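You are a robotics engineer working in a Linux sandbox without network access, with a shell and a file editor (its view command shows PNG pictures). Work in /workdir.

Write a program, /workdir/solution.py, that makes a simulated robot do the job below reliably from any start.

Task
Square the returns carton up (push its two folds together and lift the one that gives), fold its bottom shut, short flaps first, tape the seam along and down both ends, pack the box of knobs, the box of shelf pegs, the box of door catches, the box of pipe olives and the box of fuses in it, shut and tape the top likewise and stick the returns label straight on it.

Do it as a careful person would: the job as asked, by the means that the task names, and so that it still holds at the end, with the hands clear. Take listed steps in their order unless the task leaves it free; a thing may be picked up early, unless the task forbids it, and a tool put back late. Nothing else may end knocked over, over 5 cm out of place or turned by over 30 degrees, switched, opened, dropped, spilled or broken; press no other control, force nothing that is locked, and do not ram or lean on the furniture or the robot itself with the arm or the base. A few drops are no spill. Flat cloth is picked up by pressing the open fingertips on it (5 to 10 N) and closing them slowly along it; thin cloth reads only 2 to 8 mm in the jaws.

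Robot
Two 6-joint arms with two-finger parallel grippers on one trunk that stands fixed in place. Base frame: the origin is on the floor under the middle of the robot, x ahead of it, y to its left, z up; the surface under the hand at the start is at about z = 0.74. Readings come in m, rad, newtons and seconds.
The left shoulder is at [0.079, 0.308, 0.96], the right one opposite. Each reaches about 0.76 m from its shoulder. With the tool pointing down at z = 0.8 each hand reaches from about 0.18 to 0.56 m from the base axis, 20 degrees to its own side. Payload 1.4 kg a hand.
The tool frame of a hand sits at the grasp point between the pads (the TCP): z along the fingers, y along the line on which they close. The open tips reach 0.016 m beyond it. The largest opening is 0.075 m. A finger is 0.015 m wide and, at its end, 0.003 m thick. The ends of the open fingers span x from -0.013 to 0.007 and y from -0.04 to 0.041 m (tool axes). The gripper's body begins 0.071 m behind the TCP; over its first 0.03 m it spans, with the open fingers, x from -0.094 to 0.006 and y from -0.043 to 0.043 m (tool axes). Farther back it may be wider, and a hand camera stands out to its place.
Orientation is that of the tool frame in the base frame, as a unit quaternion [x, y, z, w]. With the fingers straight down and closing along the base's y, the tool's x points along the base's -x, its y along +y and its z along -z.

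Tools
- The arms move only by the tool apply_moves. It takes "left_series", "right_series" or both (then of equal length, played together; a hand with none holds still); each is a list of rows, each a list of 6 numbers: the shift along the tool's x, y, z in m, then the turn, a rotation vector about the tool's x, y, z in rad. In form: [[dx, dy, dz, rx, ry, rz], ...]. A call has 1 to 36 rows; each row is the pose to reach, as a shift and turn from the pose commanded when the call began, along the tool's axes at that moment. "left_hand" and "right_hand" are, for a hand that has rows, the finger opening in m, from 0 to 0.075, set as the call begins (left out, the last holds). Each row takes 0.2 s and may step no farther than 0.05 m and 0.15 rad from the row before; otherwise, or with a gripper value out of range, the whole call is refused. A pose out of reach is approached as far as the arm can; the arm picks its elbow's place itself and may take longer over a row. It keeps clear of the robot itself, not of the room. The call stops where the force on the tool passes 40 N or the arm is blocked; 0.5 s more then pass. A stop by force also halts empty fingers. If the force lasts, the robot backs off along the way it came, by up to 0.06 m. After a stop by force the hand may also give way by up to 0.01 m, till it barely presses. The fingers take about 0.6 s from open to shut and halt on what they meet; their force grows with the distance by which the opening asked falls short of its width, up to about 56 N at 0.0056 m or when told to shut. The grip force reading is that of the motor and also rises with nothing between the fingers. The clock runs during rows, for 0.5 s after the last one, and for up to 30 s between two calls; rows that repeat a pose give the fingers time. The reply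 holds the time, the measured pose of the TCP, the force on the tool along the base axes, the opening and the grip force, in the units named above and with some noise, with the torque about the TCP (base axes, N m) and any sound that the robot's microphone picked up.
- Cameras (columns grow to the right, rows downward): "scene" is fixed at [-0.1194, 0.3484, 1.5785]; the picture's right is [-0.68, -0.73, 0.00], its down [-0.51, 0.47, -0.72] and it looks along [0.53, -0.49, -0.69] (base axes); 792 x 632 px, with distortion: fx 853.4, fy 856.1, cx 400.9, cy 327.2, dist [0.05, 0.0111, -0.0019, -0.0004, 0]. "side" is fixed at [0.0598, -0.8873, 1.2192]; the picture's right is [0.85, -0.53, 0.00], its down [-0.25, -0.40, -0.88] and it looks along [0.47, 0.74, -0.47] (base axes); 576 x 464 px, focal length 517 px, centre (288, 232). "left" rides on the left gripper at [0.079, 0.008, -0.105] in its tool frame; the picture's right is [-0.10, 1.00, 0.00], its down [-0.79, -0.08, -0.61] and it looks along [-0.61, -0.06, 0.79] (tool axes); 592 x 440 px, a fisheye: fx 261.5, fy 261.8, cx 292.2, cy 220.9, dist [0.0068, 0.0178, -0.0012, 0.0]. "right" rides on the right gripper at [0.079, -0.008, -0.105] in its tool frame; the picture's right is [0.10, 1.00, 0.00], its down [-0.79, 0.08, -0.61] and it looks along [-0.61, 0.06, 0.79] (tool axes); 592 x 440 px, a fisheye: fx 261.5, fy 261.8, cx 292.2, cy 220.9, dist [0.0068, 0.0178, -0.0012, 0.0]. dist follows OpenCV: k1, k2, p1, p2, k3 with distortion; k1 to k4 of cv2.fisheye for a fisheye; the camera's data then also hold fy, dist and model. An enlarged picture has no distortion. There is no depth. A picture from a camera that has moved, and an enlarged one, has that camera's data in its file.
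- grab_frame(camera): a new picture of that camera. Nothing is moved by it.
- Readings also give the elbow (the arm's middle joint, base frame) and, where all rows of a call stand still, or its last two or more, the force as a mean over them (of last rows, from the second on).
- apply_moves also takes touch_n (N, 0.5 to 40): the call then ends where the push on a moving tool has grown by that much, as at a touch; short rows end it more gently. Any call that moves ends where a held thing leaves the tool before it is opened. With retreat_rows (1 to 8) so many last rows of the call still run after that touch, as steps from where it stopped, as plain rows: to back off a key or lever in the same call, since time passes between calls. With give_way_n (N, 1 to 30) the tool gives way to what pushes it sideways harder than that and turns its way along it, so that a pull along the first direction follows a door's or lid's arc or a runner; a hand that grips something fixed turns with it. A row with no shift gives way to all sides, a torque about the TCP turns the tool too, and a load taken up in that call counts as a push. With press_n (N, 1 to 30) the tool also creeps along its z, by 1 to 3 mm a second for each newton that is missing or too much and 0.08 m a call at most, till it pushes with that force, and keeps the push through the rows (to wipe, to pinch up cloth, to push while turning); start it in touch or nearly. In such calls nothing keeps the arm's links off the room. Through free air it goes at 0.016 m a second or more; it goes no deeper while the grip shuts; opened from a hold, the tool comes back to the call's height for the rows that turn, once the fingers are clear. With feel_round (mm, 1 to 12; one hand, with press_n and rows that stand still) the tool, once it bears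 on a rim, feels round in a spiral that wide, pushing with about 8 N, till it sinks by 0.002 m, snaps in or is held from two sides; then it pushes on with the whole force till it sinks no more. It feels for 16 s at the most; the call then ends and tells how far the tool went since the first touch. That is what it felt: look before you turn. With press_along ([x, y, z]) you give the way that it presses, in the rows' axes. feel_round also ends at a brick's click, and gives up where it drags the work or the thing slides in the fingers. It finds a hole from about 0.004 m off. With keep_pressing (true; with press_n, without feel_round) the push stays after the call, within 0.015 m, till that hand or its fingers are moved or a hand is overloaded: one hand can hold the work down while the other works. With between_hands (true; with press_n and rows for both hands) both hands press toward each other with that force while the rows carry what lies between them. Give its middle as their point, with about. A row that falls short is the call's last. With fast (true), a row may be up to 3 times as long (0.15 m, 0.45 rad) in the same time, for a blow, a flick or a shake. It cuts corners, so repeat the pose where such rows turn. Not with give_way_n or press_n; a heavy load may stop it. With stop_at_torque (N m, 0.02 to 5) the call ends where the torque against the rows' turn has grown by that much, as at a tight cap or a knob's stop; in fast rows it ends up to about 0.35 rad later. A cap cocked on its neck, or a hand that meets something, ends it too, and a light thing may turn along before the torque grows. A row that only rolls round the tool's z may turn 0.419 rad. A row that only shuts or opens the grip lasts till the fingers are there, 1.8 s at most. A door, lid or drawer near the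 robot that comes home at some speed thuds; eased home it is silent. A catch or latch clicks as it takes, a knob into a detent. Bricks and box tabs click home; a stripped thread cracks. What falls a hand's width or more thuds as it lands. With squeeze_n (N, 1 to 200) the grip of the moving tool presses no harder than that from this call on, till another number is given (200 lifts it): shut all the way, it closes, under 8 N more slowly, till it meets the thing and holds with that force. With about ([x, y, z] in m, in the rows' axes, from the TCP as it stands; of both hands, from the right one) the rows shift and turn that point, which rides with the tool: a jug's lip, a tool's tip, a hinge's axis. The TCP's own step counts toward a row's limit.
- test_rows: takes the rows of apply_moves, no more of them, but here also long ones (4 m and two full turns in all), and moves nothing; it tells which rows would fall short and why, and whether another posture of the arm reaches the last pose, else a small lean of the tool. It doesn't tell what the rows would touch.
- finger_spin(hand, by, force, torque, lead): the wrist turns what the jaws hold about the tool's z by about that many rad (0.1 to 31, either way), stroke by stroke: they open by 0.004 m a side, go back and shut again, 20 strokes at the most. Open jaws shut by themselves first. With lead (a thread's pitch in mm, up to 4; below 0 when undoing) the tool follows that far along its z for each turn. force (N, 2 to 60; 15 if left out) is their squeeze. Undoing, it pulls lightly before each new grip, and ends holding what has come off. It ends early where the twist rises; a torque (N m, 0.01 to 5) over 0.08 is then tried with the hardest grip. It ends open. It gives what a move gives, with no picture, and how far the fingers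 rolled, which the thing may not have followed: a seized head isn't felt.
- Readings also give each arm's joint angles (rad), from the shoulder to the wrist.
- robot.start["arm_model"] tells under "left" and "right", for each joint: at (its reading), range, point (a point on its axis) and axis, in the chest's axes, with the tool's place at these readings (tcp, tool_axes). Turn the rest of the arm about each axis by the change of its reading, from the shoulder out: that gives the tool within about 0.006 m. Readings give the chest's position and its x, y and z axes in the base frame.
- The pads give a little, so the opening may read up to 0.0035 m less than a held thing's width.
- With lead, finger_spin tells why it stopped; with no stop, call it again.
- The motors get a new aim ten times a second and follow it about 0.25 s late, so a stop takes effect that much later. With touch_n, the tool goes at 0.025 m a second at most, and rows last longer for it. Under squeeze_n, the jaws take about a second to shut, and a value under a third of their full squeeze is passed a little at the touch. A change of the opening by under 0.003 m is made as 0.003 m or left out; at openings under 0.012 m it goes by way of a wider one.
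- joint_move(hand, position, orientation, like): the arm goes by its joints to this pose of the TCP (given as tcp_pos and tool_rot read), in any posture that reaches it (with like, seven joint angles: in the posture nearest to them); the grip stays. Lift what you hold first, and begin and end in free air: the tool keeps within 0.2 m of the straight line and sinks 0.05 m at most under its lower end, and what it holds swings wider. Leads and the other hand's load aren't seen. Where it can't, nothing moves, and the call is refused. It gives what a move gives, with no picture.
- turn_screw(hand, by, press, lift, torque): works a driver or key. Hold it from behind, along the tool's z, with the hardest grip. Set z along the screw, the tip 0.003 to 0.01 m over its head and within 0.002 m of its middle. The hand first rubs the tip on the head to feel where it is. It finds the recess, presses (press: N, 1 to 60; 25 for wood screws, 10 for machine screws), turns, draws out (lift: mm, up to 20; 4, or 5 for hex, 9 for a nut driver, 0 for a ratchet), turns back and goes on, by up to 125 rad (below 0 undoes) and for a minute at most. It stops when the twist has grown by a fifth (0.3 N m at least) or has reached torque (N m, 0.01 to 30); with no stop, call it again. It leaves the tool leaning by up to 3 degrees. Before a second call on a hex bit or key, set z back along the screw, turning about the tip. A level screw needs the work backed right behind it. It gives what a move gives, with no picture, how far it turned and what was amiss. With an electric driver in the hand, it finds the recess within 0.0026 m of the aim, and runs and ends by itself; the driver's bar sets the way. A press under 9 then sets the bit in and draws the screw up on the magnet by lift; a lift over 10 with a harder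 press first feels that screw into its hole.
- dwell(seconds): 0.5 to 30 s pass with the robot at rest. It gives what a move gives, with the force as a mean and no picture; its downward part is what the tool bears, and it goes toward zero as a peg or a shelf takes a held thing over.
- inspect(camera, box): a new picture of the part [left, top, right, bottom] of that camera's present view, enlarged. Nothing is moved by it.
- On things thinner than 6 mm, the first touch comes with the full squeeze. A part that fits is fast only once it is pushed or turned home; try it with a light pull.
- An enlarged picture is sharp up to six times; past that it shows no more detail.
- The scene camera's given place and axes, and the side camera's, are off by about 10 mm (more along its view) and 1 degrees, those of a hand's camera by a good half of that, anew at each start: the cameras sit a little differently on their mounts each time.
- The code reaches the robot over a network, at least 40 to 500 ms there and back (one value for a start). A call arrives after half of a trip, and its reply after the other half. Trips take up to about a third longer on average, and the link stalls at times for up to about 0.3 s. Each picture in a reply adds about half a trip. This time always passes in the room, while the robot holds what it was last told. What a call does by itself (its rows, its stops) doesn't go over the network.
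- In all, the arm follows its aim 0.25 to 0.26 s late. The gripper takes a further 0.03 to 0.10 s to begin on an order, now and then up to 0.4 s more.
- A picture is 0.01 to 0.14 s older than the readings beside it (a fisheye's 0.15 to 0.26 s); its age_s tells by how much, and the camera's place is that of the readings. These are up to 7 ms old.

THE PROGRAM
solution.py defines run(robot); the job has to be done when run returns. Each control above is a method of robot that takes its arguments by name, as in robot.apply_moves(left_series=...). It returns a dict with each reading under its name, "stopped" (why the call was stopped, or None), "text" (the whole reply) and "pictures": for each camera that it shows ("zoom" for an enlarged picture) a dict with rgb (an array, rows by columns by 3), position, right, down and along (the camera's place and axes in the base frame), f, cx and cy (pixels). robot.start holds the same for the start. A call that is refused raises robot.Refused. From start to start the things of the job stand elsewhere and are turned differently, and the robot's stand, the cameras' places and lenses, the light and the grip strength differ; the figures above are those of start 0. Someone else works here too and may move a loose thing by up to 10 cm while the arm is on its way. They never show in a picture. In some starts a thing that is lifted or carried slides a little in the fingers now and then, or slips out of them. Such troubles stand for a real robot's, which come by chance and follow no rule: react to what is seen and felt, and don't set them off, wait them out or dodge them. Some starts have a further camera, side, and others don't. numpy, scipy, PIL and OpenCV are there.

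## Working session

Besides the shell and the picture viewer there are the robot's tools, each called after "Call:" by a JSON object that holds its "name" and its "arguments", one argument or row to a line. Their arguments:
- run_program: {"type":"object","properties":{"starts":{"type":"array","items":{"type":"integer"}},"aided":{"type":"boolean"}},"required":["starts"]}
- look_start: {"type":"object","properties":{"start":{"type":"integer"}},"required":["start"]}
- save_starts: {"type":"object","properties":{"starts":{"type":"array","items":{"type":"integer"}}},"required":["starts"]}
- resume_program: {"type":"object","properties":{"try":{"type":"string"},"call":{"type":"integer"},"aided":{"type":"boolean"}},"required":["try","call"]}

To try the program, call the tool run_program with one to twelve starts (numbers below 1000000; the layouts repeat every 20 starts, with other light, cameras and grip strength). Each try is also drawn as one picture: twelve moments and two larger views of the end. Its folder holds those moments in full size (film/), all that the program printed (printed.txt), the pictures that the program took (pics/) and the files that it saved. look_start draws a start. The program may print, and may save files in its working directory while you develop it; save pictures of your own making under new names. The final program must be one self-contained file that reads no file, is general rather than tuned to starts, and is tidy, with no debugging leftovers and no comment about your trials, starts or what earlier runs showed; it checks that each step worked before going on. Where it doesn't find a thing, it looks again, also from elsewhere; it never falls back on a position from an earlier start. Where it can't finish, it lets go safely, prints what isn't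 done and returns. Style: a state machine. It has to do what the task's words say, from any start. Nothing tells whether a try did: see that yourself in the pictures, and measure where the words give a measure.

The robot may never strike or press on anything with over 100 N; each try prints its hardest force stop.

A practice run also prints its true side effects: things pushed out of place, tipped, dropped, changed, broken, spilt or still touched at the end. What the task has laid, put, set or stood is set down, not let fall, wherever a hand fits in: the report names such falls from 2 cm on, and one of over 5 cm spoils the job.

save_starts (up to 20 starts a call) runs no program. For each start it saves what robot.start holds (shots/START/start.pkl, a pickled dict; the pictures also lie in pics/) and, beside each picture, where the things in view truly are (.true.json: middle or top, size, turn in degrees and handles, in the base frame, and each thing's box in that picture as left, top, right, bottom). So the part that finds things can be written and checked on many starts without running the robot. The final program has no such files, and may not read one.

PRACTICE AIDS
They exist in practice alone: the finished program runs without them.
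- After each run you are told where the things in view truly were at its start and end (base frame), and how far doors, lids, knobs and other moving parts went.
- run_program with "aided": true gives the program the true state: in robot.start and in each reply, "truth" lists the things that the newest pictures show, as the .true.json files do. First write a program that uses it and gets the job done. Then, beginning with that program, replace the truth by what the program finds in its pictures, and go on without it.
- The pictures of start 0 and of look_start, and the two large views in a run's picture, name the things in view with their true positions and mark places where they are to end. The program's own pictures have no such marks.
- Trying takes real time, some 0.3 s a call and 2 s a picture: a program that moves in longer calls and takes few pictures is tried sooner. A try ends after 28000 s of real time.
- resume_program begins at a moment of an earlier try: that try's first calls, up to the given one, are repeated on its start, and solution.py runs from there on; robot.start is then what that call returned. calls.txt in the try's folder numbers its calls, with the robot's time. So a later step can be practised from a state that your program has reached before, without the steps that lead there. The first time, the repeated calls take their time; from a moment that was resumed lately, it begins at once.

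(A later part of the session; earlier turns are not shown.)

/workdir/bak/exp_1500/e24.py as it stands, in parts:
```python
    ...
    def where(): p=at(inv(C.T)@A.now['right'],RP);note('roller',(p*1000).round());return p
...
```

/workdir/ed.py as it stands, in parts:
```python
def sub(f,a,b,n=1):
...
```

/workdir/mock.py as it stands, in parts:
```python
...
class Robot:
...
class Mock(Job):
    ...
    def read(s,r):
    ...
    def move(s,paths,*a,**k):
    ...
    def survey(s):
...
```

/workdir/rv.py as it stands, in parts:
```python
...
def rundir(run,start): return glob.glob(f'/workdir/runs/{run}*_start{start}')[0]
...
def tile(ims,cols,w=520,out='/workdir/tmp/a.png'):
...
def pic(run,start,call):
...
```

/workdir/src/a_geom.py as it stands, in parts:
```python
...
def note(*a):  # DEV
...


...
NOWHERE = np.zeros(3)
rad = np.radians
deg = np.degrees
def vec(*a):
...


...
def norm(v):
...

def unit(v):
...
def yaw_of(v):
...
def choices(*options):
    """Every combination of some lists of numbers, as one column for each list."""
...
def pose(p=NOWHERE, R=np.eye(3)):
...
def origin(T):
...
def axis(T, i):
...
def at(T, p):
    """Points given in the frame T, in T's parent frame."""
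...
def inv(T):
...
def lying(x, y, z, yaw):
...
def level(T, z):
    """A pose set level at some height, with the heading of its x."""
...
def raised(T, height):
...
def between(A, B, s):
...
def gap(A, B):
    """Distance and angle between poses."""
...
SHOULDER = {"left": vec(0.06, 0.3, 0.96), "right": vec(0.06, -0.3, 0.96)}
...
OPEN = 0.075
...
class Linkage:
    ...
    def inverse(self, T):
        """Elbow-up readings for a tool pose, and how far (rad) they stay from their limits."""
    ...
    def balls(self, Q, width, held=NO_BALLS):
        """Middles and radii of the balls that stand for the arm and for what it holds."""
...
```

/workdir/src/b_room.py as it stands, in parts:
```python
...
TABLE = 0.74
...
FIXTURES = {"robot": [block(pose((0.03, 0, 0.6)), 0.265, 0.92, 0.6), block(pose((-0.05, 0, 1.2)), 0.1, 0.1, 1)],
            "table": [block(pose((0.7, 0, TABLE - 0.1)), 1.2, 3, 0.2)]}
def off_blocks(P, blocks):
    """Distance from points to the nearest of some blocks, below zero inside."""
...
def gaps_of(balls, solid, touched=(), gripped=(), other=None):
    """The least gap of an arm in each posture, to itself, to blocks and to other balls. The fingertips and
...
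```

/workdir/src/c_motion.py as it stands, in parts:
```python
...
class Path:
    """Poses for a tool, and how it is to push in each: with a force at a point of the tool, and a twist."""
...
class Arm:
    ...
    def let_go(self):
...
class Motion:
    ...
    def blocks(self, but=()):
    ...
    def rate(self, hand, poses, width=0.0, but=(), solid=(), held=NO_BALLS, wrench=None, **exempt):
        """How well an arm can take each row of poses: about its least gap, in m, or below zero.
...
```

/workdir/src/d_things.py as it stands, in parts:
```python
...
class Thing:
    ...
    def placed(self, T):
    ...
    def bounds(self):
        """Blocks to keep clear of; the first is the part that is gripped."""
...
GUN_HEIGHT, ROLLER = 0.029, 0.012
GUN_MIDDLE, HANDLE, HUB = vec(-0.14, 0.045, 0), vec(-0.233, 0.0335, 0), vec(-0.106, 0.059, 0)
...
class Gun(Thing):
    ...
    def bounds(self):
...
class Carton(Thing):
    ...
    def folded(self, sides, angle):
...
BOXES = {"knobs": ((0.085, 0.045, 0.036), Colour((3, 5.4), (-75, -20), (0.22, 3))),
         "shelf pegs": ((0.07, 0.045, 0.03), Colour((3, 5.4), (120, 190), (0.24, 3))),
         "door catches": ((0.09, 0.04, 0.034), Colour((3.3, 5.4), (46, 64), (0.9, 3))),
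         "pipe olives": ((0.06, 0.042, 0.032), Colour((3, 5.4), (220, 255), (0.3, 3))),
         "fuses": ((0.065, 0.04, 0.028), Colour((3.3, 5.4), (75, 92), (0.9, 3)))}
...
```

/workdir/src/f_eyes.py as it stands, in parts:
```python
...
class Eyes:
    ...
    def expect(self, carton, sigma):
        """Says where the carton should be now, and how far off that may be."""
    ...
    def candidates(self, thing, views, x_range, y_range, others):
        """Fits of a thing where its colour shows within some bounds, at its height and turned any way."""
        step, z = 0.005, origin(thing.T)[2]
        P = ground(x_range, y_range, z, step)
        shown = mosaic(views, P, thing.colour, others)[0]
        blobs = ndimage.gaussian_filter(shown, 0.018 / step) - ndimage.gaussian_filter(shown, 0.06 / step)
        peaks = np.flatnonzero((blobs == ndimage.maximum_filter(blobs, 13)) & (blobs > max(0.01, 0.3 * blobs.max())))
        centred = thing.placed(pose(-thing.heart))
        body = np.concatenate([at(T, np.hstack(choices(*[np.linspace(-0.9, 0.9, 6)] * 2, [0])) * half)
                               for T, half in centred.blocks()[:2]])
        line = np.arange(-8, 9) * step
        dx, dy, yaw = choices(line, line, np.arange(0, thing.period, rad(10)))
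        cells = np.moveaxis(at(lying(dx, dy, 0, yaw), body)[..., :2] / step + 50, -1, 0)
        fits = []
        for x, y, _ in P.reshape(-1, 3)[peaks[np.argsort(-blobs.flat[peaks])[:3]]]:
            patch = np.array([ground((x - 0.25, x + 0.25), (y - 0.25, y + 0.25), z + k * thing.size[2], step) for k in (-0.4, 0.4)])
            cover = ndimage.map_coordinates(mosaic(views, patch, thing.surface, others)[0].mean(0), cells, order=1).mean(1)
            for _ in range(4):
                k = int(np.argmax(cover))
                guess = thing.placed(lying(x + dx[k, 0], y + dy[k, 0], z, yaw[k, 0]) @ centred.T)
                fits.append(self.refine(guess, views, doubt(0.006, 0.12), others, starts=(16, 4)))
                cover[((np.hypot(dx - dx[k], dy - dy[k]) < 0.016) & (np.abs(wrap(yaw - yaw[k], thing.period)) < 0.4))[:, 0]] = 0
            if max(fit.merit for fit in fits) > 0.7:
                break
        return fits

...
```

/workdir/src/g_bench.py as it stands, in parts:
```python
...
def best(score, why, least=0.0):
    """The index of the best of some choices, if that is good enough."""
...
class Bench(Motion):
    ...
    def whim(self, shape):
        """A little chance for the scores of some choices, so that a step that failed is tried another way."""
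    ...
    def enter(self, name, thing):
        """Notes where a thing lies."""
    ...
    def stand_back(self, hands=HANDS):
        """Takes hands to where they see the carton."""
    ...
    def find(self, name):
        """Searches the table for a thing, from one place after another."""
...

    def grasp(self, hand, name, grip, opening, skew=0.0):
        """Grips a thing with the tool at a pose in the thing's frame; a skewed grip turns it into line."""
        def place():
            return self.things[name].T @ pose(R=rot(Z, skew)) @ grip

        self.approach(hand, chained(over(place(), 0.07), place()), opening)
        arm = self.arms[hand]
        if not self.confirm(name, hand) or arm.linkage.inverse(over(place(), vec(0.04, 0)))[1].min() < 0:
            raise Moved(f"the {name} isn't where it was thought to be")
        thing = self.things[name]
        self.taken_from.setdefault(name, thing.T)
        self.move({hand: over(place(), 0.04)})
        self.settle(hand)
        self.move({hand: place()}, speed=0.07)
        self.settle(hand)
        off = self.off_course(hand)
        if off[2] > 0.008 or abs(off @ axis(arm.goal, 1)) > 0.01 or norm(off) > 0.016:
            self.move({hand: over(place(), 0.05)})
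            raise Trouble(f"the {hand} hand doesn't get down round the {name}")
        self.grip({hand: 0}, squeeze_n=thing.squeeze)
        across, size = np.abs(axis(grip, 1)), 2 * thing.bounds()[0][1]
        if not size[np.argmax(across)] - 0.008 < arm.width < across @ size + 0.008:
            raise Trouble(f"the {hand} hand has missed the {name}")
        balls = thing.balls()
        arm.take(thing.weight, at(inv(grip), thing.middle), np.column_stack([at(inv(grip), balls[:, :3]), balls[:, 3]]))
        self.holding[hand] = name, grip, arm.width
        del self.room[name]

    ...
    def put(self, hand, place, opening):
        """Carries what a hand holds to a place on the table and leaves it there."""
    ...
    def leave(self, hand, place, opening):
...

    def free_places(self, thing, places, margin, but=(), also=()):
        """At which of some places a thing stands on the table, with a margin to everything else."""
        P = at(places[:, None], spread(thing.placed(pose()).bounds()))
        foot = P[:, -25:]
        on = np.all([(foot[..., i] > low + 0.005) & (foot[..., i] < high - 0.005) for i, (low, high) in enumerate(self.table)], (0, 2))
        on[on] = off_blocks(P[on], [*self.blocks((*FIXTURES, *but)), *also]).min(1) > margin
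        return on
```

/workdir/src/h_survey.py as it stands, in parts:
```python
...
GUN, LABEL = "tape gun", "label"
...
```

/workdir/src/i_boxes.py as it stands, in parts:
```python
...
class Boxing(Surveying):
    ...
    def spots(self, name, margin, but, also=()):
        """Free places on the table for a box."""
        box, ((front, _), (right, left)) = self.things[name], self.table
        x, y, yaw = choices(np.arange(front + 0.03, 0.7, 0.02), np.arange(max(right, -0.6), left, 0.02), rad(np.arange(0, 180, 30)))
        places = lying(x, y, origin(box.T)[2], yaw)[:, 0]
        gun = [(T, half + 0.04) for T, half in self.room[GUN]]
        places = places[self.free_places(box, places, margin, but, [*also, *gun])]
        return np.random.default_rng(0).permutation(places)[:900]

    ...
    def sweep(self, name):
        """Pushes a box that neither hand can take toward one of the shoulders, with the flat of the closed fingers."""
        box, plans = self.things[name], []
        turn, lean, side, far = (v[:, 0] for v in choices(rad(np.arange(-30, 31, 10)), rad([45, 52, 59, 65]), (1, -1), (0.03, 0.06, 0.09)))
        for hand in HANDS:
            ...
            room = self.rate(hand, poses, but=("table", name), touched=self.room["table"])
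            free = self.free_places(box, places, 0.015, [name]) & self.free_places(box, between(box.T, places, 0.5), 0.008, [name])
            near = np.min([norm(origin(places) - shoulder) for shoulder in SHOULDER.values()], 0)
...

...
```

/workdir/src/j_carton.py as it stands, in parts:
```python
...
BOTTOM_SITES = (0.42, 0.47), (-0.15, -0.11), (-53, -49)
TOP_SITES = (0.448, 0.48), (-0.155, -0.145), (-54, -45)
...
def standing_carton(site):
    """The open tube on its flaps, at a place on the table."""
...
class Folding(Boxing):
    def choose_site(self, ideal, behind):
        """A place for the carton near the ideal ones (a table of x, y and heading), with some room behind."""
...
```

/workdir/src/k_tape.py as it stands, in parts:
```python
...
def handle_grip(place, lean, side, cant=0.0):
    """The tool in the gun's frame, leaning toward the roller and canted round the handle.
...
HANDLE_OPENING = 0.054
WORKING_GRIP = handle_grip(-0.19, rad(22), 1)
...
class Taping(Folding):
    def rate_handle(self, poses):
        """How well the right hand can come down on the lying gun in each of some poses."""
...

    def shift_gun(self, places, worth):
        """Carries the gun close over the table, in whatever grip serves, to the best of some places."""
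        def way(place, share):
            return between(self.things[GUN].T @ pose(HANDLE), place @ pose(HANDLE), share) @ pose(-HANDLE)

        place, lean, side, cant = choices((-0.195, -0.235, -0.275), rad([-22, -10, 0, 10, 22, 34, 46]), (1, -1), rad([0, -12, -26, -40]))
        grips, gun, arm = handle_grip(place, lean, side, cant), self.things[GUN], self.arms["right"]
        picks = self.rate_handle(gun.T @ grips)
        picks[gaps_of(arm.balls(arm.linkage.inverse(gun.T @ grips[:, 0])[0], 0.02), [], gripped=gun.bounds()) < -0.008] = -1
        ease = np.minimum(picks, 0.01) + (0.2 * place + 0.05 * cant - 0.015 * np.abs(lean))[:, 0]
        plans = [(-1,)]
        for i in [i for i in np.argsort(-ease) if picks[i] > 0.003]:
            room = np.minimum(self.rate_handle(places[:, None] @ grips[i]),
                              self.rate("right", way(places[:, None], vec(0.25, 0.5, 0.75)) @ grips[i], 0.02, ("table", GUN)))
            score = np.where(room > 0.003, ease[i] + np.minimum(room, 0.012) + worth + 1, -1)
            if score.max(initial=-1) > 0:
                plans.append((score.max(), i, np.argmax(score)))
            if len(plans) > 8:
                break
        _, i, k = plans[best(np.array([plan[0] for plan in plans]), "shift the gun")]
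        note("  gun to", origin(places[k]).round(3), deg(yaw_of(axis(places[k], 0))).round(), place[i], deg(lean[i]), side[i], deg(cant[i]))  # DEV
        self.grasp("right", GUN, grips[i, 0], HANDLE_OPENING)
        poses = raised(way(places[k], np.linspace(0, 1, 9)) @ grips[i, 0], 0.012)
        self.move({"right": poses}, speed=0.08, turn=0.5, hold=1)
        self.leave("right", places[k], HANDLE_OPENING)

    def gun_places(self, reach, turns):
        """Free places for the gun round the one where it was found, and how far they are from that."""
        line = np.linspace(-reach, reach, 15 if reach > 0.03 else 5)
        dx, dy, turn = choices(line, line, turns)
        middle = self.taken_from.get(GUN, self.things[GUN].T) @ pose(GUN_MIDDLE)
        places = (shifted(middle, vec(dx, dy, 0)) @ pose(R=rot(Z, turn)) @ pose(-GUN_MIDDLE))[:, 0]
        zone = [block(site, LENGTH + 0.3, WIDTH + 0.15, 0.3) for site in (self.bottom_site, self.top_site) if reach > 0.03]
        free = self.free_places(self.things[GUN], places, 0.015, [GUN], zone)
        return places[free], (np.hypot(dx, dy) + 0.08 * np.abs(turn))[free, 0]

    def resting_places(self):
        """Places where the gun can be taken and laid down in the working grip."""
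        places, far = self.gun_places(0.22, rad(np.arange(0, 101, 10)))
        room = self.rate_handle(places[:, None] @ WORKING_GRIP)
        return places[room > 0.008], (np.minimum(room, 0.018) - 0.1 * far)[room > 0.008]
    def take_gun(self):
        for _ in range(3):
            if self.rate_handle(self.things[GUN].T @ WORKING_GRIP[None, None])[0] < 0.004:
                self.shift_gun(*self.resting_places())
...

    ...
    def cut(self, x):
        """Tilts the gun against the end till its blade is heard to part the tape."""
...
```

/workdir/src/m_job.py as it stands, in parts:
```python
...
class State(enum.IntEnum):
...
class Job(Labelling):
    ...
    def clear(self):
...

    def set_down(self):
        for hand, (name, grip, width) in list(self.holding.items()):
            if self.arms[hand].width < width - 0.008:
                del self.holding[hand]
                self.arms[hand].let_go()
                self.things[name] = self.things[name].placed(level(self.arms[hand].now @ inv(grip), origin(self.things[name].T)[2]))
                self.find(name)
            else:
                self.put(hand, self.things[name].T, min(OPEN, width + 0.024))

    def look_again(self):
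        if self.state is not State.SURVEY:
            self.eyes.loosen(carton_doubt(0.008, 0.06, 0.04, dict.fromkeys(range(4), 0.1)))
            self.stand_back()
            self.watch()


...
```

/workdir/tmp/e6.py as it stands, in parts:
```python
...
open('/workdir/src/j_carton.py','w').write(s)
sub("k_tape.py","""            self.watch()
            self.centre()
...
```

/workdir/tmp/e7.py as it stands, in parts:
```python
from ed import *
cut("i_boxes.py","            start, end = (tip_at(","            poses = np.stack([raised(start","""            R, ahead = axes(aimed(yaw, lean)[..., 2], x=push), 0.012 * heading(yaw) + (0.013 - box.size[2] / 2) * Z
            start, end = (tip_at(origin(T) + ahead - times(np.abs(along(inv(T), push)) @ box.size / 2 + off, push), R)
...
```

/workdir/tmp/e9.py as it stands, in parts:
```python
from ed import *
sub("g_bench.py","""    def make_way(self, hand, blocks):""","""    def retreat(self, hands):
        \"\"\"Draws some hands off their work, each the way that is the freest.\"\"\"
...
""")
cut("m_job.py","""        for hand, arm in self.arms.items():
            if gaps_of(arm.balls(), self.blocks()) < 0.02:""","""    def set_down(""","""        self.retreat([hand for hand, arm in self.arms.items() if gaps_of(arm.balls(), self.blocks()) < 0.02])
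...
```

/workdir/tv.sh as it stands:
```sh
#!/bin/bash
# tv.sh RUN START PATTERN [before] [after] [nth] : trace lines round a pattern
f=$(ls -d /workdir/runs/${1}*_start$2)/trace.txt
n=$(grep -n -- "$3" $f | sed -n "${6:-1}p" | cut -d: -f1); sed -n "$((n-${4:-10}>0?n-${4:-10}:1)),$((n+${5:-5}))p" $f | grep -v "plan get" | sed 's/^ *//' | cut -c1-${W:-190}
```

```bash
cd /workdir
cat > tmp/e1.py <<'E'
from ed import *
cut('k_tape.py','    def shift_gun(self, places, worth):','    def gun_places(', '''    def shift_gun(self, places, worth):
        """Takes the gun to the best of some places, or part of the way there: close over the table, or,
        if only a canted hand reaches it, along the table in a grip too light to roll it."""
        def way(place, share):
            return between(gun.T @ pose(HANDLE), place @ pose(HANDLE), share) @ pose(-HANDLE)

        gun, arm, shares, stages = self.things[GUN], self.arms["right"], vec(1, 0.65, 0.35), vec(0.25, 0.5, 0.75)
        keep = np.argsort(-worth)[:150]
        places, worth = way(places[keep, None], shares).reshape(-1, 4, 4), (worth[keep, None] - 0.1 * (1 - shares)).ravel()
        room = self.room_at(gun, way(places[:, None], np.append(stages, 1)).reshape(-1, 4, 4), [GUN]).reshape(-1, 4).min(1)
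        free = room > min(self.room_at(gun, gun.T[None], [GUN])[0] - 0.004, 0.004)
        places, worth = places[free], worth[free]
        place, lean, side, cant = choices((-0.195, -0.235, -0.275), rad([-34, -22, -10, 0, 10, 22, 34, 46]), (1, -1),
                                          rad([0, -12, -28, -42, -54, 12, 28, 42]))
        grips = handle_grip(place, lean, side, cant)
        picks = self.rate_handle(gun.T @ grips)
        picks[gaps_of(arm.balls(arm.linkage.inverse(gun.T @ grips[:, 0])[0], 0.02), [], gripped=gun.bounds()) < -0.008] = -1
        ease = 1.5 * np.minimum(picks, 0.016) + (0.2 * place - 0.04 * np.abs(cant) - 0.015 * np.abs(lean))[:, 0] + self.whim(len(picks))
        plans = [(-1,)]
        for i in [i for i in np.argsort(-ease) if picks[i] > 0.003 and len(places)]:
            room = np.minimum(self.rate_handle(places[:, None] @ grips[i]),
                              self.rate("right", way(places[:, None], stages) @ grips[i], 0.02, ("table", GUN)))
            score = np.where(room > 0.003, ease[i] + np.minimum(room, 0.014) + worth + 1, -1)
            if score.max() > 0:
                plans.append((score.max(), i, np.argmax(score)))
            if len(plans) > 10:
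                break
        _, i, k = plans[best(np.array([plan[0] for plan in plans]), "shift the gun")]
        note("  gun to", origin(places[k]).round(3), deg(yaw_of(axis(places[k], 0))).round(), worth[k].round(3), picks[i].round(3), place[i], deg(lean[i]), side[i], deg(cant[i]))  # DEV
        dragged = abs(cant[i, 0]) > rad(20)
        self.grasp("right", GUN, grips[i, 0], HANDLE_OPENING, squeeze=18 if dragged else None)
        gun = self.things[GUN]
        poses = way(places[k], np.linspace(0, 1, 9)) @ grips[i, 0]
        if dragged:
            arm.weight = 0.0
            self.move({"right": Path(poses, 2 * unit(origin(poses[-1]) - origin(poses[0])), NOWHERE)}, speed=0.06, turn=0.35, hold=1)
        else:
            self.move({"right": raised(poses, 0.012)}, speed=0.08, turn=0.5, hold=1)
        self.leave("right", places[k], HANDLE_OPENING)

''')
sub('k_tape.py','free = self.free_places(self.things[GUN], places, 0.015, [GUN], zone)','free = self.room_at(self.things[GUN], places, [GUN], zone) > 0.015')
sub('k_tape.py','''        for _ in range(3):
            if self.rate_handle(self.things[GUN].T @ WORKING_GRIP''','''        for _ in range(4):
            if self.rate_handle(self.things[GUN].T @ WORKING_GRIP''')
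sub('k_tape.py','''        for _ in range(3):
            distance, angle = gap(self.things[GUN].T''','''        for _ in range(5):
            distance, angle = gap(self.things[GUN].T''')
cut('g_bench.py','    def free_places(','        P = at(places[:, None]','''    def room_at(self, thing, places, but=(), also=()):
        """How far a thing would be from everything else at some places; below zero also where it overhangs."""
''')
s=open('/workdir/src/g_bench.py').read()
i=s.index('        foot = P[:, -25:]')
s=s[:i]+'''        foot, (low, high) = P[:, -25:, :2], np.transpose(self.table)
        room = np.minimum(foot - low, high - foot).min((1, 2)) - 0.005
        on = room > 0
        room[on] = off_blocks(P[on], [*self.blocks((*FIXTURES, *but)), *also]).min(1)
        return room
'''
open('/workdir/src/g_bench.py','w').write(s)
sub('i_boxes.py','self.free_places(box, places, margin, but, [*also, *gun])','self.room_at(box, places, but, [*also, *gun]) > margin')
sub('i_boxes.py','free = self.free_places(box, places, 0.015, [name]) & self.free_places(box, between(box.T, places, 0.5), 0.008, [name])','free = (self.room_at(box, places, [name]) > 0.015) & (self.room_at(box, between(box.T, places, 0.5), [name]) > 0.008)')
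sub('g_bench.py','def grasp(self, hand, name, grip, opening, skew=0.0):','def grasp(self, hand, name, grip, opening, skew=0.0, squeeze=None):')
sub('g_bench.py','squeeze_n=thing.squeeze)','squeeze_n=squeeze or thing.squeeze)')
cut('m_job.py','    def set_down(self):','    def look_again','''    def set_down(self):
        """Puts back what is still between the fingers, and looks for what isn't."""
        for hand, (name, grip, width) in list(self.holding.items()):
            arm = self.arms[hand]
            self.grip({hand: 0}, hold=5)
            if arm.width > 0.012:
                self.holding[hand] = name, grip, arm.width
                self.put(hand, self.things[name].T, min(OPEN, width + 0.028))
            else:
                del self.holding[hand]
                arm.let_go()
                self.things[name] = self.things[name].placed(level(arm.now @ inv(grip), origin(self.things[name].T)[2]))
                self.find(name)

''')
E
./py tmp/e1.py; grep -n "def unit" -A3 src/a_geom.py; grep -n "def between" -A8 src/a_geom.py; grep -n "def level" -A5 src/a_geom.py; cat mock.py | head -90
```

```text
47:def unit(v):
48-    return times(1 / (norm(v) + 1e-12), v)
49-
50-
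152:def between(A, B, s):
153-    turn = rotvec((inv(A) @ B)[..., :3, :3])
154-    return pose(origin(A) + times(s, origin(B) - origin(A)), A[..., :3, :3] @ rot(turn, s))
155-
156-
157-def gap(A, B):
158-    """Distance and angle between poses."""
159-    c = (np.sum(A[..., :3, :3] * B[..., :3, :3], (-1, -2)) - 1) / 2
160-    return norm(origin(A) - origin(B)), np.arccos(np.clip(c, -1, 1))
125:def level(T, z):
126-    """A pose set level at some height, with the heading of its x."""
127-    return lying(*origin(T)[:2], z, yaw_of(axis(T, 0)))
128-
129-
130-def shifted(T, d):
"""Planning dry run with fake vision: python3 mock.py START... (uses src/)"""
import sys,os,glob,time,traceback
sys.path.insert(0,'/workdir')
import devlib as D
exec(''.join(open(f).read() for f in sorted(glob.glob('/workdir/src/*.py'))))
LEFT=[.33,.23,.31,.33,.28,.32,.27,.39,.29,.37,.32,.42,.22,.37,.28,.32,.32,.40,.33,.32]
class Refused(Exception): pass
class Robot:
    Refused=Refused
    def __init__(s,i): s.start=D.start(i);s._n=1;s.t=0;s.pics=0
    def dwell(s,seconds): s.t+=seconds
    def apply_moves(s,**k):
        n=max(len(k.get(h+'_series',[])) for h in HANDS);assert 0<n<=36;s._n+=1;s.t+=0.2*n+0.8
        for h in HANDS:
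            if h+'_hand' in k:
                w=k[h+'_hand'];assert 0<=w<=0.075;s.job.arms[h].width=w if w>0 else s.job.between
        return {'stopped':None,'time_s':s.t}
class Mock(Job):
    between=0.0004
    def read(s,r):
        s.reply=r
        for a in s.arms.values():
            a.readings=(a.meant+a.linkage.give*a.sent)/(1+a.linkage.give)
            spare=np.minimum(a.meant-JOINT_LOW,JOINT_HIGH-a.meant).min()
            if spare<0.0: note('!!! limit',a.hand,a.meant.round(2))
        s.heard+=['snap','rip']
        return r
    def move(s,paths,*a,**k):
        for h,p in paths.items():
            P=p.poses if isinstance(p,Path) else np.reshape(p,(-1,4,4));m=s.arms[h].linkage.inverse(P)[1].min()
            if m<0.0: note('!!! REACH',h,round(m,2),traceback.extract_stack()[-2].name,traceback.extract_stack()[-2].lineno)
        return Job.move(s,paths,*a,**k)
    def trace(s,*a): pass
    def show(s,*a): pass
    def checkpoint(s):
        note(f'=== {s.state.name} t={s.robot.t:.0f} calls {s.robot._n} pics {s.robot.pics} cpu {time.time()-s.t0:.0f}');return s.state.name in STOP
    def survey(s):
        T=D.truth(s.i);c=T['returns carton'];R=rot(Z,rad(c['yaw']))@rot(X,SHUT)
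        s.eyes.expect(Carton(pose(vec(*c['centre'][:2],0.7436)+R@heading(FLAT)*0.085,R),FLAT),np.zeros(15))
        g=GUNS[s.i];front=g['table'][0][0];left=LEFT[s.i]
        s.table=(front,0.9),(left-1.18,left)
        s.room['card']=g['card'] or [block(lying(front+0.45,-0.38,TABLE,0)@pose(R=rot(Y,rad(12)))@pose((0.1,0,0.16)),0.2,0.46,0.36)]
        for n in BOXES:
            t=T['box of '+n];s.enter(n,Box(n).placed(lying(*t['centre'],rad(t['yaw']))))
        t=T['returns label'];s.enter(LABEL,Label().placed(lying(*t['centre'],rad(t['yaw']+90))))
        s.enter(GUN,Gun().placed(g['gun']));s.robot.t+=45;s.robot.pics+=18
        rng=np.random.default_rng(s.i+int(os.environ.get('SEED',0))*100)
        for h in HANDS:
            C=arm_covariance(h)
            if 'SEED' in os.environ: E=pickle.load(open('/workdir/tmp/errors.pkl','rb'));s.eyes.errors[SPAN[h]]=rng.multivariate_normal(E.mean(0),1.7*np.cov(E.T));note('errors',h,(s.eyes.errors[SPAN[h]][[0,8,9,10]]*(1000,57,57,57)).round(1))
            else: s.eyes.errors[SPAN[h]]+=C[0]/C[0,0]*float(os.environ.get('SHIFT',0))
        s.eyes.correct_arms()
    def watch(s,hands=HANDS,shapes=None): s.robot.pics+=3
    def confirm(s,n,h): s.robot.pics+=3;return True
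    def grasp(s,hand,name,grip,*a):
        s.between=np.abs(axis(grip,1))@(2*s.things[name].bounds()[0][1]);Job.grasp(s,hand,name,grip,*a);s.between=0.0004
    def pinch(s,h): s.between=0.003;Job.pinch(s,h);s.between=0.0004
    def check_packed(s,n): s.look_inside.__func__ and s.face('right',corners(s.things[n].placed(s.carton.T@s.packed[n]).blocks())[1::2],Z,0.97);s.robot.pics+=1
    def hanging(s): pass
    def gauge_gun(s): s.robot.pics+=3
    def check_tape(s):
        for h,p,n in(('right',vec(0,0,LID),Z),('right',vec(END,0,0.03),X),('left',vec(-END,0,0.03),-X)): s.face(h,at(s.carton.T,p)[None],along(s.carton.T,n),0.7)
        return True
    def check_label(s,side): pass
    def gauge_label(s):
        s.face("right", at(s.label_place(s.label_plan[1]), vec((-0.03, 0.01, 0.05), 0, 0.06)), Z, 0.92);s.arms['left'].let_go()
        e=origin(s.arms['right'].goal@HAND_CAMERA)-origin(s.label_place(s.label_plan[1]));note('  label eye',norm(e).round(2),unit(e)[2].round(2));return pose()
    def recover(s):
        tb=traceback.extract_tb(sys.exc_info()[2]);print(' > '.join(f.name for f in tb[1:]));pickle.dump(plain(s),open('fail.pkl','wb'))
        s.tries[s.state]=99
GUNS=pickle.load(open('/workdir/tmp/guns.pkl','rb'))
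TRIES=4
def main():
    global STOP
    STOP=os.environ.get('STOP','').split()
    for i in map(int,sys.argv[1:]):
        os.makedirs(f'/workdir/tmp/mock/{i}',exist_ok=True);os.chdir(f'/workdir/tmp/mock/{i}');os.system('rm -f trace.txt')
        r=Robot(i);j=Mock(r);r.job=j;j.i=i;j.t0=time.time();print(i,end=' ')
        try: j.run()
        except Exception: print(traceback.format_exc()[-600:])
        import resource;print('   mem',resource.getrusage(0).ru_maxrss//1000) if i%10==9 else 0;sys.stdout.flush()

def plot(j,extra=(),S=520):
    im=np.full((int(.75*S),int(1.0*S),3),255,np.uint8)
    def px(P): return np.stack([(0.45-P[...,1])*S,(0.85-P[...,0])*S],-1).round().astype(np.int32)
    def poly(b,c,fill=False):
        h=cv2.convexHull(px(corners([b])))
        cv2.fillConvexPoly(im,h,c) if fill else cv2.polylines(im,[h],True,c,1,cv2.LINE_AA)
    (f,_),(r,l)=j.table;poly(block(pose(((f+.9)/2,(r+l)/2,0)),.9-f,l-r,1),(225,240,250),True)
    for h in HANDS: cv2.circle(im,tuple(px(SHOULDER[h]).tolist()),int(.48*S),(170,170,170),1)
```

```bash
cd /workdir; sed -i 's/def grasp(s,hand,name,grip,\*a):/def grasp(s,hand,name,grip,*a,**k):/; s/Job.grasp(s,hand,name,grip,\*a)/Job.grasp(s,hand,name,grip,*a,**k)/' mock.py; tail -12 mock.py; cat > tmp/g1.py <<'E'
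import sys
sys.path.insert(0,'/workdir')
src=open('/workdir/mock.py').read().split("if __name__")[0]
exec(src)
STOP=[]
L=[]
def note(*a): L.append(' '.join(map(str,a)))
rng=np.random.default_rng(int(sys.argv[1]))
for n in range(int(sys.argv[2])):
    i=int(rng.integers(20));r=Robot(i);j=Mock(r);r.job=j;j.i=i;j.t0=time.time();j.survey()
    j.bottom_site, j.top_site = j.choose_site(BOTTOM_SITES, 0.16), j.choose_site(TOP_SITES, 0.1)
    for b in BOXES: j.room.pop(b)
    j.eyes.expect(standing_carton(j.bottom_site).folded(range(4),rad(60)),np.zeros(15));j.state=State.BOTTOM_TAPE
    j.stand_back();j.taken_from[GUN]=j.things[GUN].T
    while True:
        T=lying(rng.uniform(.3,.72),rng.uniform(-.8,-.2),TABLE+GUN_HEIGHT,rad(rng.uniform(-30,140)))@pose(-GUN_MIDDLE)
        if j.room_at(j.things[GUN],T[None],[GUN])[0]>0.0 and norm((at(T,GUN_MIDDLE)-SHOULDER['right'])[:2])<0.66: break
    j.enter(GUN,j.things[GUN].placed(T));L.clear();t=time.time()
    try: j.take_gun();res='ok'
    except Trouble as e: res=str(e)
    print(i,at(T,GUN_MIDDLE)[:2].round(2),deg(yaw_of(axis(T,0))).round(),res,f'{time.time()-t:.0f}s',[l.split(']',1)[1] for l in L if 'gun to' in l],[l for l in L if '!!!' in l],flush=True)
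E
(./py tmp/g1.py 1 14 > tmp/g1a.txt 2>&1 &) ; ./py tmp/g1.py 2 14; sleep 15; cat tmp/g1a.txt
```

```text
    def poly(b,c,fill=False):
        h=cv2.convexHull(px(corners([b])))
        cv2.fillConvexPoly(im,h,c) if fill else cv2.polylines(im,[h],True,c,1,cv2.LINE_AA)
    (f,_),(r,l)=j.table;poly(block(pose(((f+.9)/2,(r+l)/2,0)),.9-f,l-r,1),(225,240,250),True)
    for h in HANDS: cv2.circle(im,tuple(px(SHOULDER[h]).tolist()),int(.48*S),(170,170,170),1)
    col={'knobs':(160,0,130),'shelf pegs':(0,150,0),'door catches':(0,120,255),'pipe olives':(220,80,0),'fuses':(0,200,220)}
    for n,B in j.room.items():
        if n in FIXTURES: continue
        for b in B: poly(b,col.get(n,(80,80,80)),n in col)
    for b,c in extra: poly(b,c)
    cv2.putText(im,str(j.i),(5,20),0,.7,(0,0,0),2);return im
if __name__=='__main__': main()
16 [ 0.43 -0.31] -14.0 ok 1s [' 24.0 0.015 0.006 [-0.235] [22.] [-1] [0.]'] []
5 [ 0.55 -0.36] 2.0 ok 1s [' 20.0 0.017 0.027 [-0.195] [0.] [-1] [0.]'] []
17 [ 0.42 -0.41] 66.0 ok 0s [] []
1 [ 0.59 -0.57] 2.0 ok 0s [' 17.0 -0.0 0.025 [-0.195] [22.] [-1] [0.]'] []
6 [ 0.66 -0.41] 39.0 ok 0s [' 29.0 0.006 0.024 [-0.195] [46.] [-1] [0.]'] []
6 [ 0.52 -0.44] 117.0 ok 0s [' 39.0 0.003 0.035 [-0.195] [-10.] [1] [-12.]'] []
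4 [ 0.52 -0.67] -13.0 ok 0s [' 16.0 0.006 0.028 [-0.195] [22.] [-1] [0.]'] []
8 [ 0.47 -0.68] -1.0 ok 0s [' 28.0 0.009 0.031 [-0.195] [22.] [-1] [0.]'] []
9 [ 0.51 -0.43] 56.0 ok 0s [] []
3 [ 0.56 -0.5 ] 134.0 ok 0s [' 34.0 0.003 0.031 [-0.195] [-34.] [1] [0.]'] []
10 [ 0.31 -0.62] -28.0 ok 1s [' 21.0 0.017 0.067 [-0.195] [10.] [-1] [0.]'] []
4 [ 0.32 -0.57] 32.0 ok 0s [] []
15 [ 0.3  -0.71] 6.0 ok 0s [] []
10 [ 0.49 -0.62] 74.0 ok 0s [' 31.0 0.015 0.014 [-0.195] [-10.] [1] [-12.]'] []
9 [ 0.43 -0.55] 111.0 ok 0s [' 31.0 0.007 0.027 [-0.195] [-10.] [1] [0.]'] []
10 [ 0.47 -0.47] -25.0 ok 1s [' 21.0 0.017 0.065 [-0.195] [10.] [-1] [0.]'] []
17 [ 0.53 -0.6 ] 104.0 ok 1s [' 32.0 0.008 0.034 [-0.195] [-34.] [1] [-12.]'] []
15 [ 0.43 -0.53] -7.0 ok 1s [' 20.0 0.017 0.063 [-0.195] [10.] [-1] [0.]'] []
7 [ 0.39 -0.64] 98.0 ok 0s [' 36.0 0.002 0.042 [-0.195] [-22.] [1] [0.]'] []
8 [ 0.52 -0.73] 76.0 ok 1s [' 38.0 0.007 0.027 [-0.195] [-10.] [1] [-54.]'] []
9 [ 0.56 -0.25] -23.0 the arms can't shift the gun 0s [] []
15 [ 0.52 -0.52] -19.0 ok 1s [' 20.0 0.017 0.05 [-0.195] [10.] [-1] [0.]'] []
9 [ 0.59 -0.33] 3.0 ok 1s [' 31.0 0.007 0.025 [-0.195] [10.] [-1] [0.]'] []
12 [ 0.66 -0.28] 119.0 ok 0s [' 29.0 -0.002 0.018 [-0.195] [-22.] [1] [-28.]'] []
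6 [ 0.42 -0.8 ] 80.0 ok 0s [' 39.0 0.003 0.02 [-0.195] [-22.] [1] [-42.]'] []
9 [ 0.6 -0.3] 18.0 ok 0s [' 31.0 0.007 0.029 [-0.195] [10.] [-1] [0.]'] []
9 [ 0.48 -0.45] -26.0 ok 1s [' 31.0 0.007 0.043 [-0.195] [0.] [-1] [0.]'] []
4 [ 0.33 -0.3 ] -2.0 ok 0s [' 46.0 -0.012 0.006 [-0.195] [-10.] [-1] [12.]'] []
```

```bash
cd /workdir; S='s/share \([0-9.]*\).* p \[\(.*\)\] wall.*yaw \(.*\) up/\1 [\2] yaw \3/'; W=260 ./tv.sh 063 176 "=== TURN" 0 48 | sed "$S" | cut -c1-200; ls runs/063_start176/see | grep -E "hang|seek"
```

```text
=== TURN call 351 t=438.9 real 1173
clasp left 0.012 0.7 [ 0.47 -0.81 -0.34]
clasp right 0.012 0.7 [ 0.24  0.91 -0.34]
plan turn the carton over: 0.0118 (1 of 1)
[352] t=442.9 l p=[282,-17,840] e=[0,2,-2] a=1 F=[1,0,1] w=0 r p=[458,-301,842] e=[1,-1,1] a=0 F=[-2,1,1] w=0
see watch [356] sc+si+le+ri 0.96 [ 0.394 -0.146  0.877] yaw -56.5 -1.00 corner 92 flaps [-1, 2, 0, 0] TRUE [0.323, -0.19, 0.876] yaw -56.0 tilt 90 rw=88 lw=88 rbf=97 lbf=90 fbf=90
[357] t=444.7 l p=[294,-36,845] e=[0,0,3] a=0 F=[0,3,2] w=0 r p=[443,-285,840] e=[0,0,-2] a=1 F=[2,-1,-1] w=0
[358] t=445.6 l p=[294,-37,842] e=[0,-1,0] a=0 F=[0,1,0] w=0
[359] t=446.8 l p=[296,-42,835] e=[-2,2,-7] a=1 F=[-2,2,2] w=0 r p=[439,-278,840] e=[1,-2,-2] a=0 F=[1,-1,-1] w=0
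[360] t=448.6 l p=[297,-40,833] e=[-2,4,-9] a=2 F=[-6,8,2] w=0 r p=[439,-278,841] e=[1,-2,0] a=1 F=[6,-8,0] w=0
[361] t=452.6 l p=[354,-31,947] e=[13,-15,30] a=7 F=[0,0,-2] w=0 r p=[472,-227,918] e=[-8,21,2] a=4 F=[1,-1,-1] w=0
[363] t=455.5 l p=[304,-119,955] e=[18,-17,43] a=10 F=[0,1,0] w=0 r p=[418,-310,909] e=[-16,18,-3] a=7 F=[-2,3,0] w=0
[365] t=460.8 l p=[410,-50,885] e=[22,-22,50] a=11 F=[0,0,2] w=0 r p=[519,-226,831] e=[-16,28,-4] a=6 F=[2,-2,-2] w=0
[366] t=462.8 l p=[370,-5,832] e=[0,0,-3] a=0 F=[0,-1,-1] w=0 r p=[554,-279,839] e=[1,0,4] a=1 F=[-2,1,0] w=0
[367] t=466.5 l p=[388,45,948] e=[-1,-1,-2] a=1 F=[0,0,-1] w=0 r p=[426,-207,966] e=[-1,0,-1] a=0 F=[2,0,0] w=0
see watch [371] sc+si+le+ri 0.24 [ 0.446 -0.161  0.792] yaw -58.4 1.00 corner 91 flaps [8, 2, -1, -3] TRUE [0.501, -0.044, 0.918] yaw -98.0 tilt 151 rw=88 lw=88 lbf=90 rbf=93
see seek [373] sc+si+le+ri 0.24 [ 0.442 -0.214  0.829] yaw -37.4 -0.00 corner 88 flaps [3, -3, -1, 14] TRUE [0.501, -0.044, 0.918] yaw -98.0 tilt 151 rw=88 lw=88 lbf=90 rbf=93 fbf=90
see unfold [373] sc+si+le+ri 0.25 [ 0.442 -0.215  0.829] yaw -37.2 -0.00 corner 88 flaps [22, -3, 108, 35] TRUE [0.501, -0.044, 0.918] yaw -98.0 tilt 151 rw=88 lw=88 lbf=90 rbf=93 fbf=90
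!!! TROUBLE TURN the carton isn't seen
[374] t=478.0 l p=[387,44,949] e=[0,-1,1] a=0 F=[-1,0,-1] w=0 r p=[423,-206,966] e=[-2,1,0] a=0 F=[1,0,0] w=0
[375] t=479.1 l p=[387,44,949] e=[0,-1,1] a=0 F=[0,0,-1] w=0
[376] t=481.0 l p=[369,57,1022] e=[-1,0,-2] a=0 F=[-1,0,-2] w=0 r p=[404,-280,995] e=[3,-1,-1] a=0 F=[0,0,1] w=0
see watch [380] sc+si+le+ri 0.23 [ 0.445 -0.205  0.826] yaw -32.5 -0.00 corner 85 flaps [20, 6, 111, 39] TRUE [0.463, -0.04, 0.922] yaw -98.0 tilt 163 rw=88 lw=88 fbf=90 lbf=90 rbf=93
see seek [382] sc+si+le+ri 0.30 [ 0.409 -0.097  0.833] yaw -5.5 0.00 corner 98 flaps [29, -2, 109, 33] TRUE [0.463, -0.04, 0.922] yaw -98.0 tilt 163 rw=88 lw=88 fbf=90 lbf=90 rbf=93
see unfold [382] sc+si+le+ri 0.33 [ 0.409 -0.096  0.833] yaw -5.2 0.00 corner 98 flaps [97, -17, 5, 44] TRUE [0.463, -0.04, 0.922] yaw -98.0 tilt 163 rw=88 lw=88 fbf=90 lbf=90 rbf=93
!!! in recovery look_again the carton isn't seen
=== TURN call 382 t=481.0 real 1315
clasp left 0.01 0.7 [ 0.43 -0.75 -0.5 ]
clasp right -7.125 1.59 [-0.34 -0.   -0.94]
clasp left 0.01 0.7 [ 0.43 -0.75 -0.5 ]
clasp right -7.125 1.59 [-0.34 -0.   -0.94]
clasp left 0.01 0.7 [ 0.43 -0.75 -0.5 ]
clasp right -7.125 1.59 [-0.34 -0.   -0.94]
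plan turn the carton over: -7.1248 (0 of 1)
!!! TROUBLE TURN the arms can't turn the carton over
[383] t=491.8 l p=[370,57,1024] e=[1,0,2] a=0 F=[1,0,1] w=0 r p=[406,-280,996] e=[2,-1,1] a=0 F=[-2,0,-1] w=0
[384] t=492.9 l p=[370,57,1024] e=[1,0,2] a=0 F=[1,-2,0] w=0
[385] t=496.4 l p=[347,119,1088] e=[0,0,-2] a=0 F=[-2,1,-2] w=0 r p=[379,-199,982] e=[1,0,-1] a=0 F=[2,0,1] w=0
see watch [389] sc+si+le+ri 0.34 [ 0.414 -0.092  0.831] yaw -5.5 0.00 corner 100 flaps [90, -18, 5, 43] TRUE [0.463, -0.04, 0.922] yaw -98.0 tilt 163 rw=88 rbf=93 fbf=90 bbf=90 lw=88
see seek [391] sc+si+le+ri 0.34 [ 0.414 -0.092  0.831] yaw -5.5 0.00 corner 100 flaps [90, -18, 5, 43] TRUE [0.463, -0.04, 0.922] yaw -98.0 tilt 163 rw=88 rbf=93 fbf=90 bbf=90 lw=88
see unfold [391] sc+si+le+ri 0.33 [ 0.412 -0.093  0.831] yaw -4.0 -0.00 corner 100 flaps [90, 58, 11, 38] TRUE [0.463, -0.04, 0.922] yaw -98.0 tilt 163 rw=88 rbf=93 fbf=90 bbf=90 lw=88
!!! in recovery look_again the carton isn't seen
=== TURN call 391 t=496.4 real 1361
clasp left 0.01 0.7 [ 0.43 -0.75 -0.5 ]
clasp right -7.125 1.59 [-0.34 -0.   -0.94]
clasp left 0.01 0.7 [ 0.43 -0.75 -0.5 ]
clasp right -7.125 1.59 [-0.34 -0.   -0.94]
clasp left 0.01 0.7 [ 0.43 -0.75 -0.5 ]
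clasp right -7.125 1.59 [-0.34 -0.   -0.94]
0361_hang.jpg
0363_hang.jpg
0373_118_seek.jpg
0373_118_seek.pkl
0382_124_seek.jpg
0382_124_seek.pkl
0391_130_seek.jpg
0391_130_seek.pkl
0400_136_seek.jpg
0400_136_seek.pkl
```

```bash
cd /workdir; cat > tmp/v.py <<'E'
from rv import *
d=rundir('063',176)
ims=[cv2.imread(f'{d}/see/{n}_hang.jpg')[100:480,150:650,::-1] for n in ('0361','0363')]
ims+=[pic('063',176,372)[100:480,150:650]]
ims+=[cv2.imread(sorted(glob.glob(d+'/film/*'))[-1])[:,70:570,::-1]]
tile(ims,2,520)
E
./py tmp/v.py; for f in runs/06[123]*/trace.txt; do echo -n "$(basename $(dirname $f)): "; awk '/=== TURN/{on=1} on&&/plan turn the carton/{n=0;p=1;next} p&&/l p=.* r p=/{n++; if(n>=4&&/F=/){match($0,/l p=[^ ]* e=[^ ]*/);a=substr($0,RSTART,RLENGTH);sub(/l p=[^ ]* e=/,"",a);match($0,/r p=[^ ]* e=[^ ]*/);b=substr($0,RSTART,RLENGTH);sub(/r p=[^ ]* e=/,"",b); s[n]=a b}} p&&n>4&&/see (watch|seek)/{match($0,/TRUE.*tilt [0-9]*/); printf "%s | %s || ", s[n-4], substr($0,RSTART+5,RLENGTH-5); p=0} /=== PACK/{exit}' $f; echo; done | grep '|' | cut -c1-250
```

```text
061_start61: [0,0,0][0,0,0] | [0.52, -0.111, 0.915] yaw -48.0 tilt 180 || [-3,2,-4][0,-3,0] | [0.532, -0.096, 0.915] yaw -51.0 tilt 180 || [0,0,0][0,0,0] | [0.521, -0.106, 0.915] yaw -47.0 tilt 180 || 
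061_start82: [-4,3,-7][2,0,3] | [0.532, -0.091, 0.792] yaw -55.0 tilt 90 || 
062_start100: [-5,1,-8][2,-1,2] | [0.525, -0.098, 0.792] yaw -55.0 tilt 90 || 
062_start103: [-6,-1,-8][1,0,3] | [0.527, -0.099, 0.792] yaw -55.0 tilt 90 || 
062_start112: [-1,-1,0][3,-4,-2] | [0.501, -0.115, 0.792] yaw -55.0 tilt 90 || 
062_start113: [-3,-1,1][1,-2,-1] | [0.52, -0.099, 0.792] yaw -52.0 tilt 90 || 
062_start124: [-2,2,-10][3,0,5] | [0.532, -0.102, 0.792] yaw -58.0 tilt 90 || 
062_start128: [0,0,-6][3,0,9] | [0.525, -0.101, 0.792] yaw -56.0 tilt 90 || 
062_start131: [-6,4,-11][1,0,4] | [0.525, -0.099, 0.792] yaw -57.0 tilt 90 || 
062_start134: [-4,2,-8][2,-2,6] | [0.527, -0.096, 0.792] yaw -54.0 tilt 90 || 
063_start141: [14,-18,44][-15,20,-3] | [0.486, -0.009, 0.915] yaw -81.0 tilt 180 || [-1,3,-5][1,-1,3] | [0.545, -0.089, 0.792] yaw -54.0 tilt 90 || 
063_start146: [0,4,-12][0,-1,10] | [0.532, -0.1, 0.792] yaw -59.0 tilt 90 || 
063_start150: [-6,0,-11][2,-3,4] | [0.528, -0.097, 0.792] yaw -56.0 tilt 90 || 
063_start160: [-7,1,-8][2,-1,4] | [0.523, -0.097, 0.792] yaw -54.0 tilt 90 || 
063_start165: [-3,-1,-6][2,0,5] | [0.526, -0.1, 0.792] yaw -54.0 tilt 90 || 
063_start176: [13,-15,30][-8,21,2] | [0.501, -0.044, 0.918] yaw -98.0 tilt 151 || 
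063_start178: [-4,1,-6][3,-1,2] | [0.519, -0.104, 0.792] yaw -54.0 tilt 90 || 
063_start179: [-3,1,-12][1,-1,-2] | [0.519, -0.102, 0.792] yaw -56.0 tilt 90 || 
```

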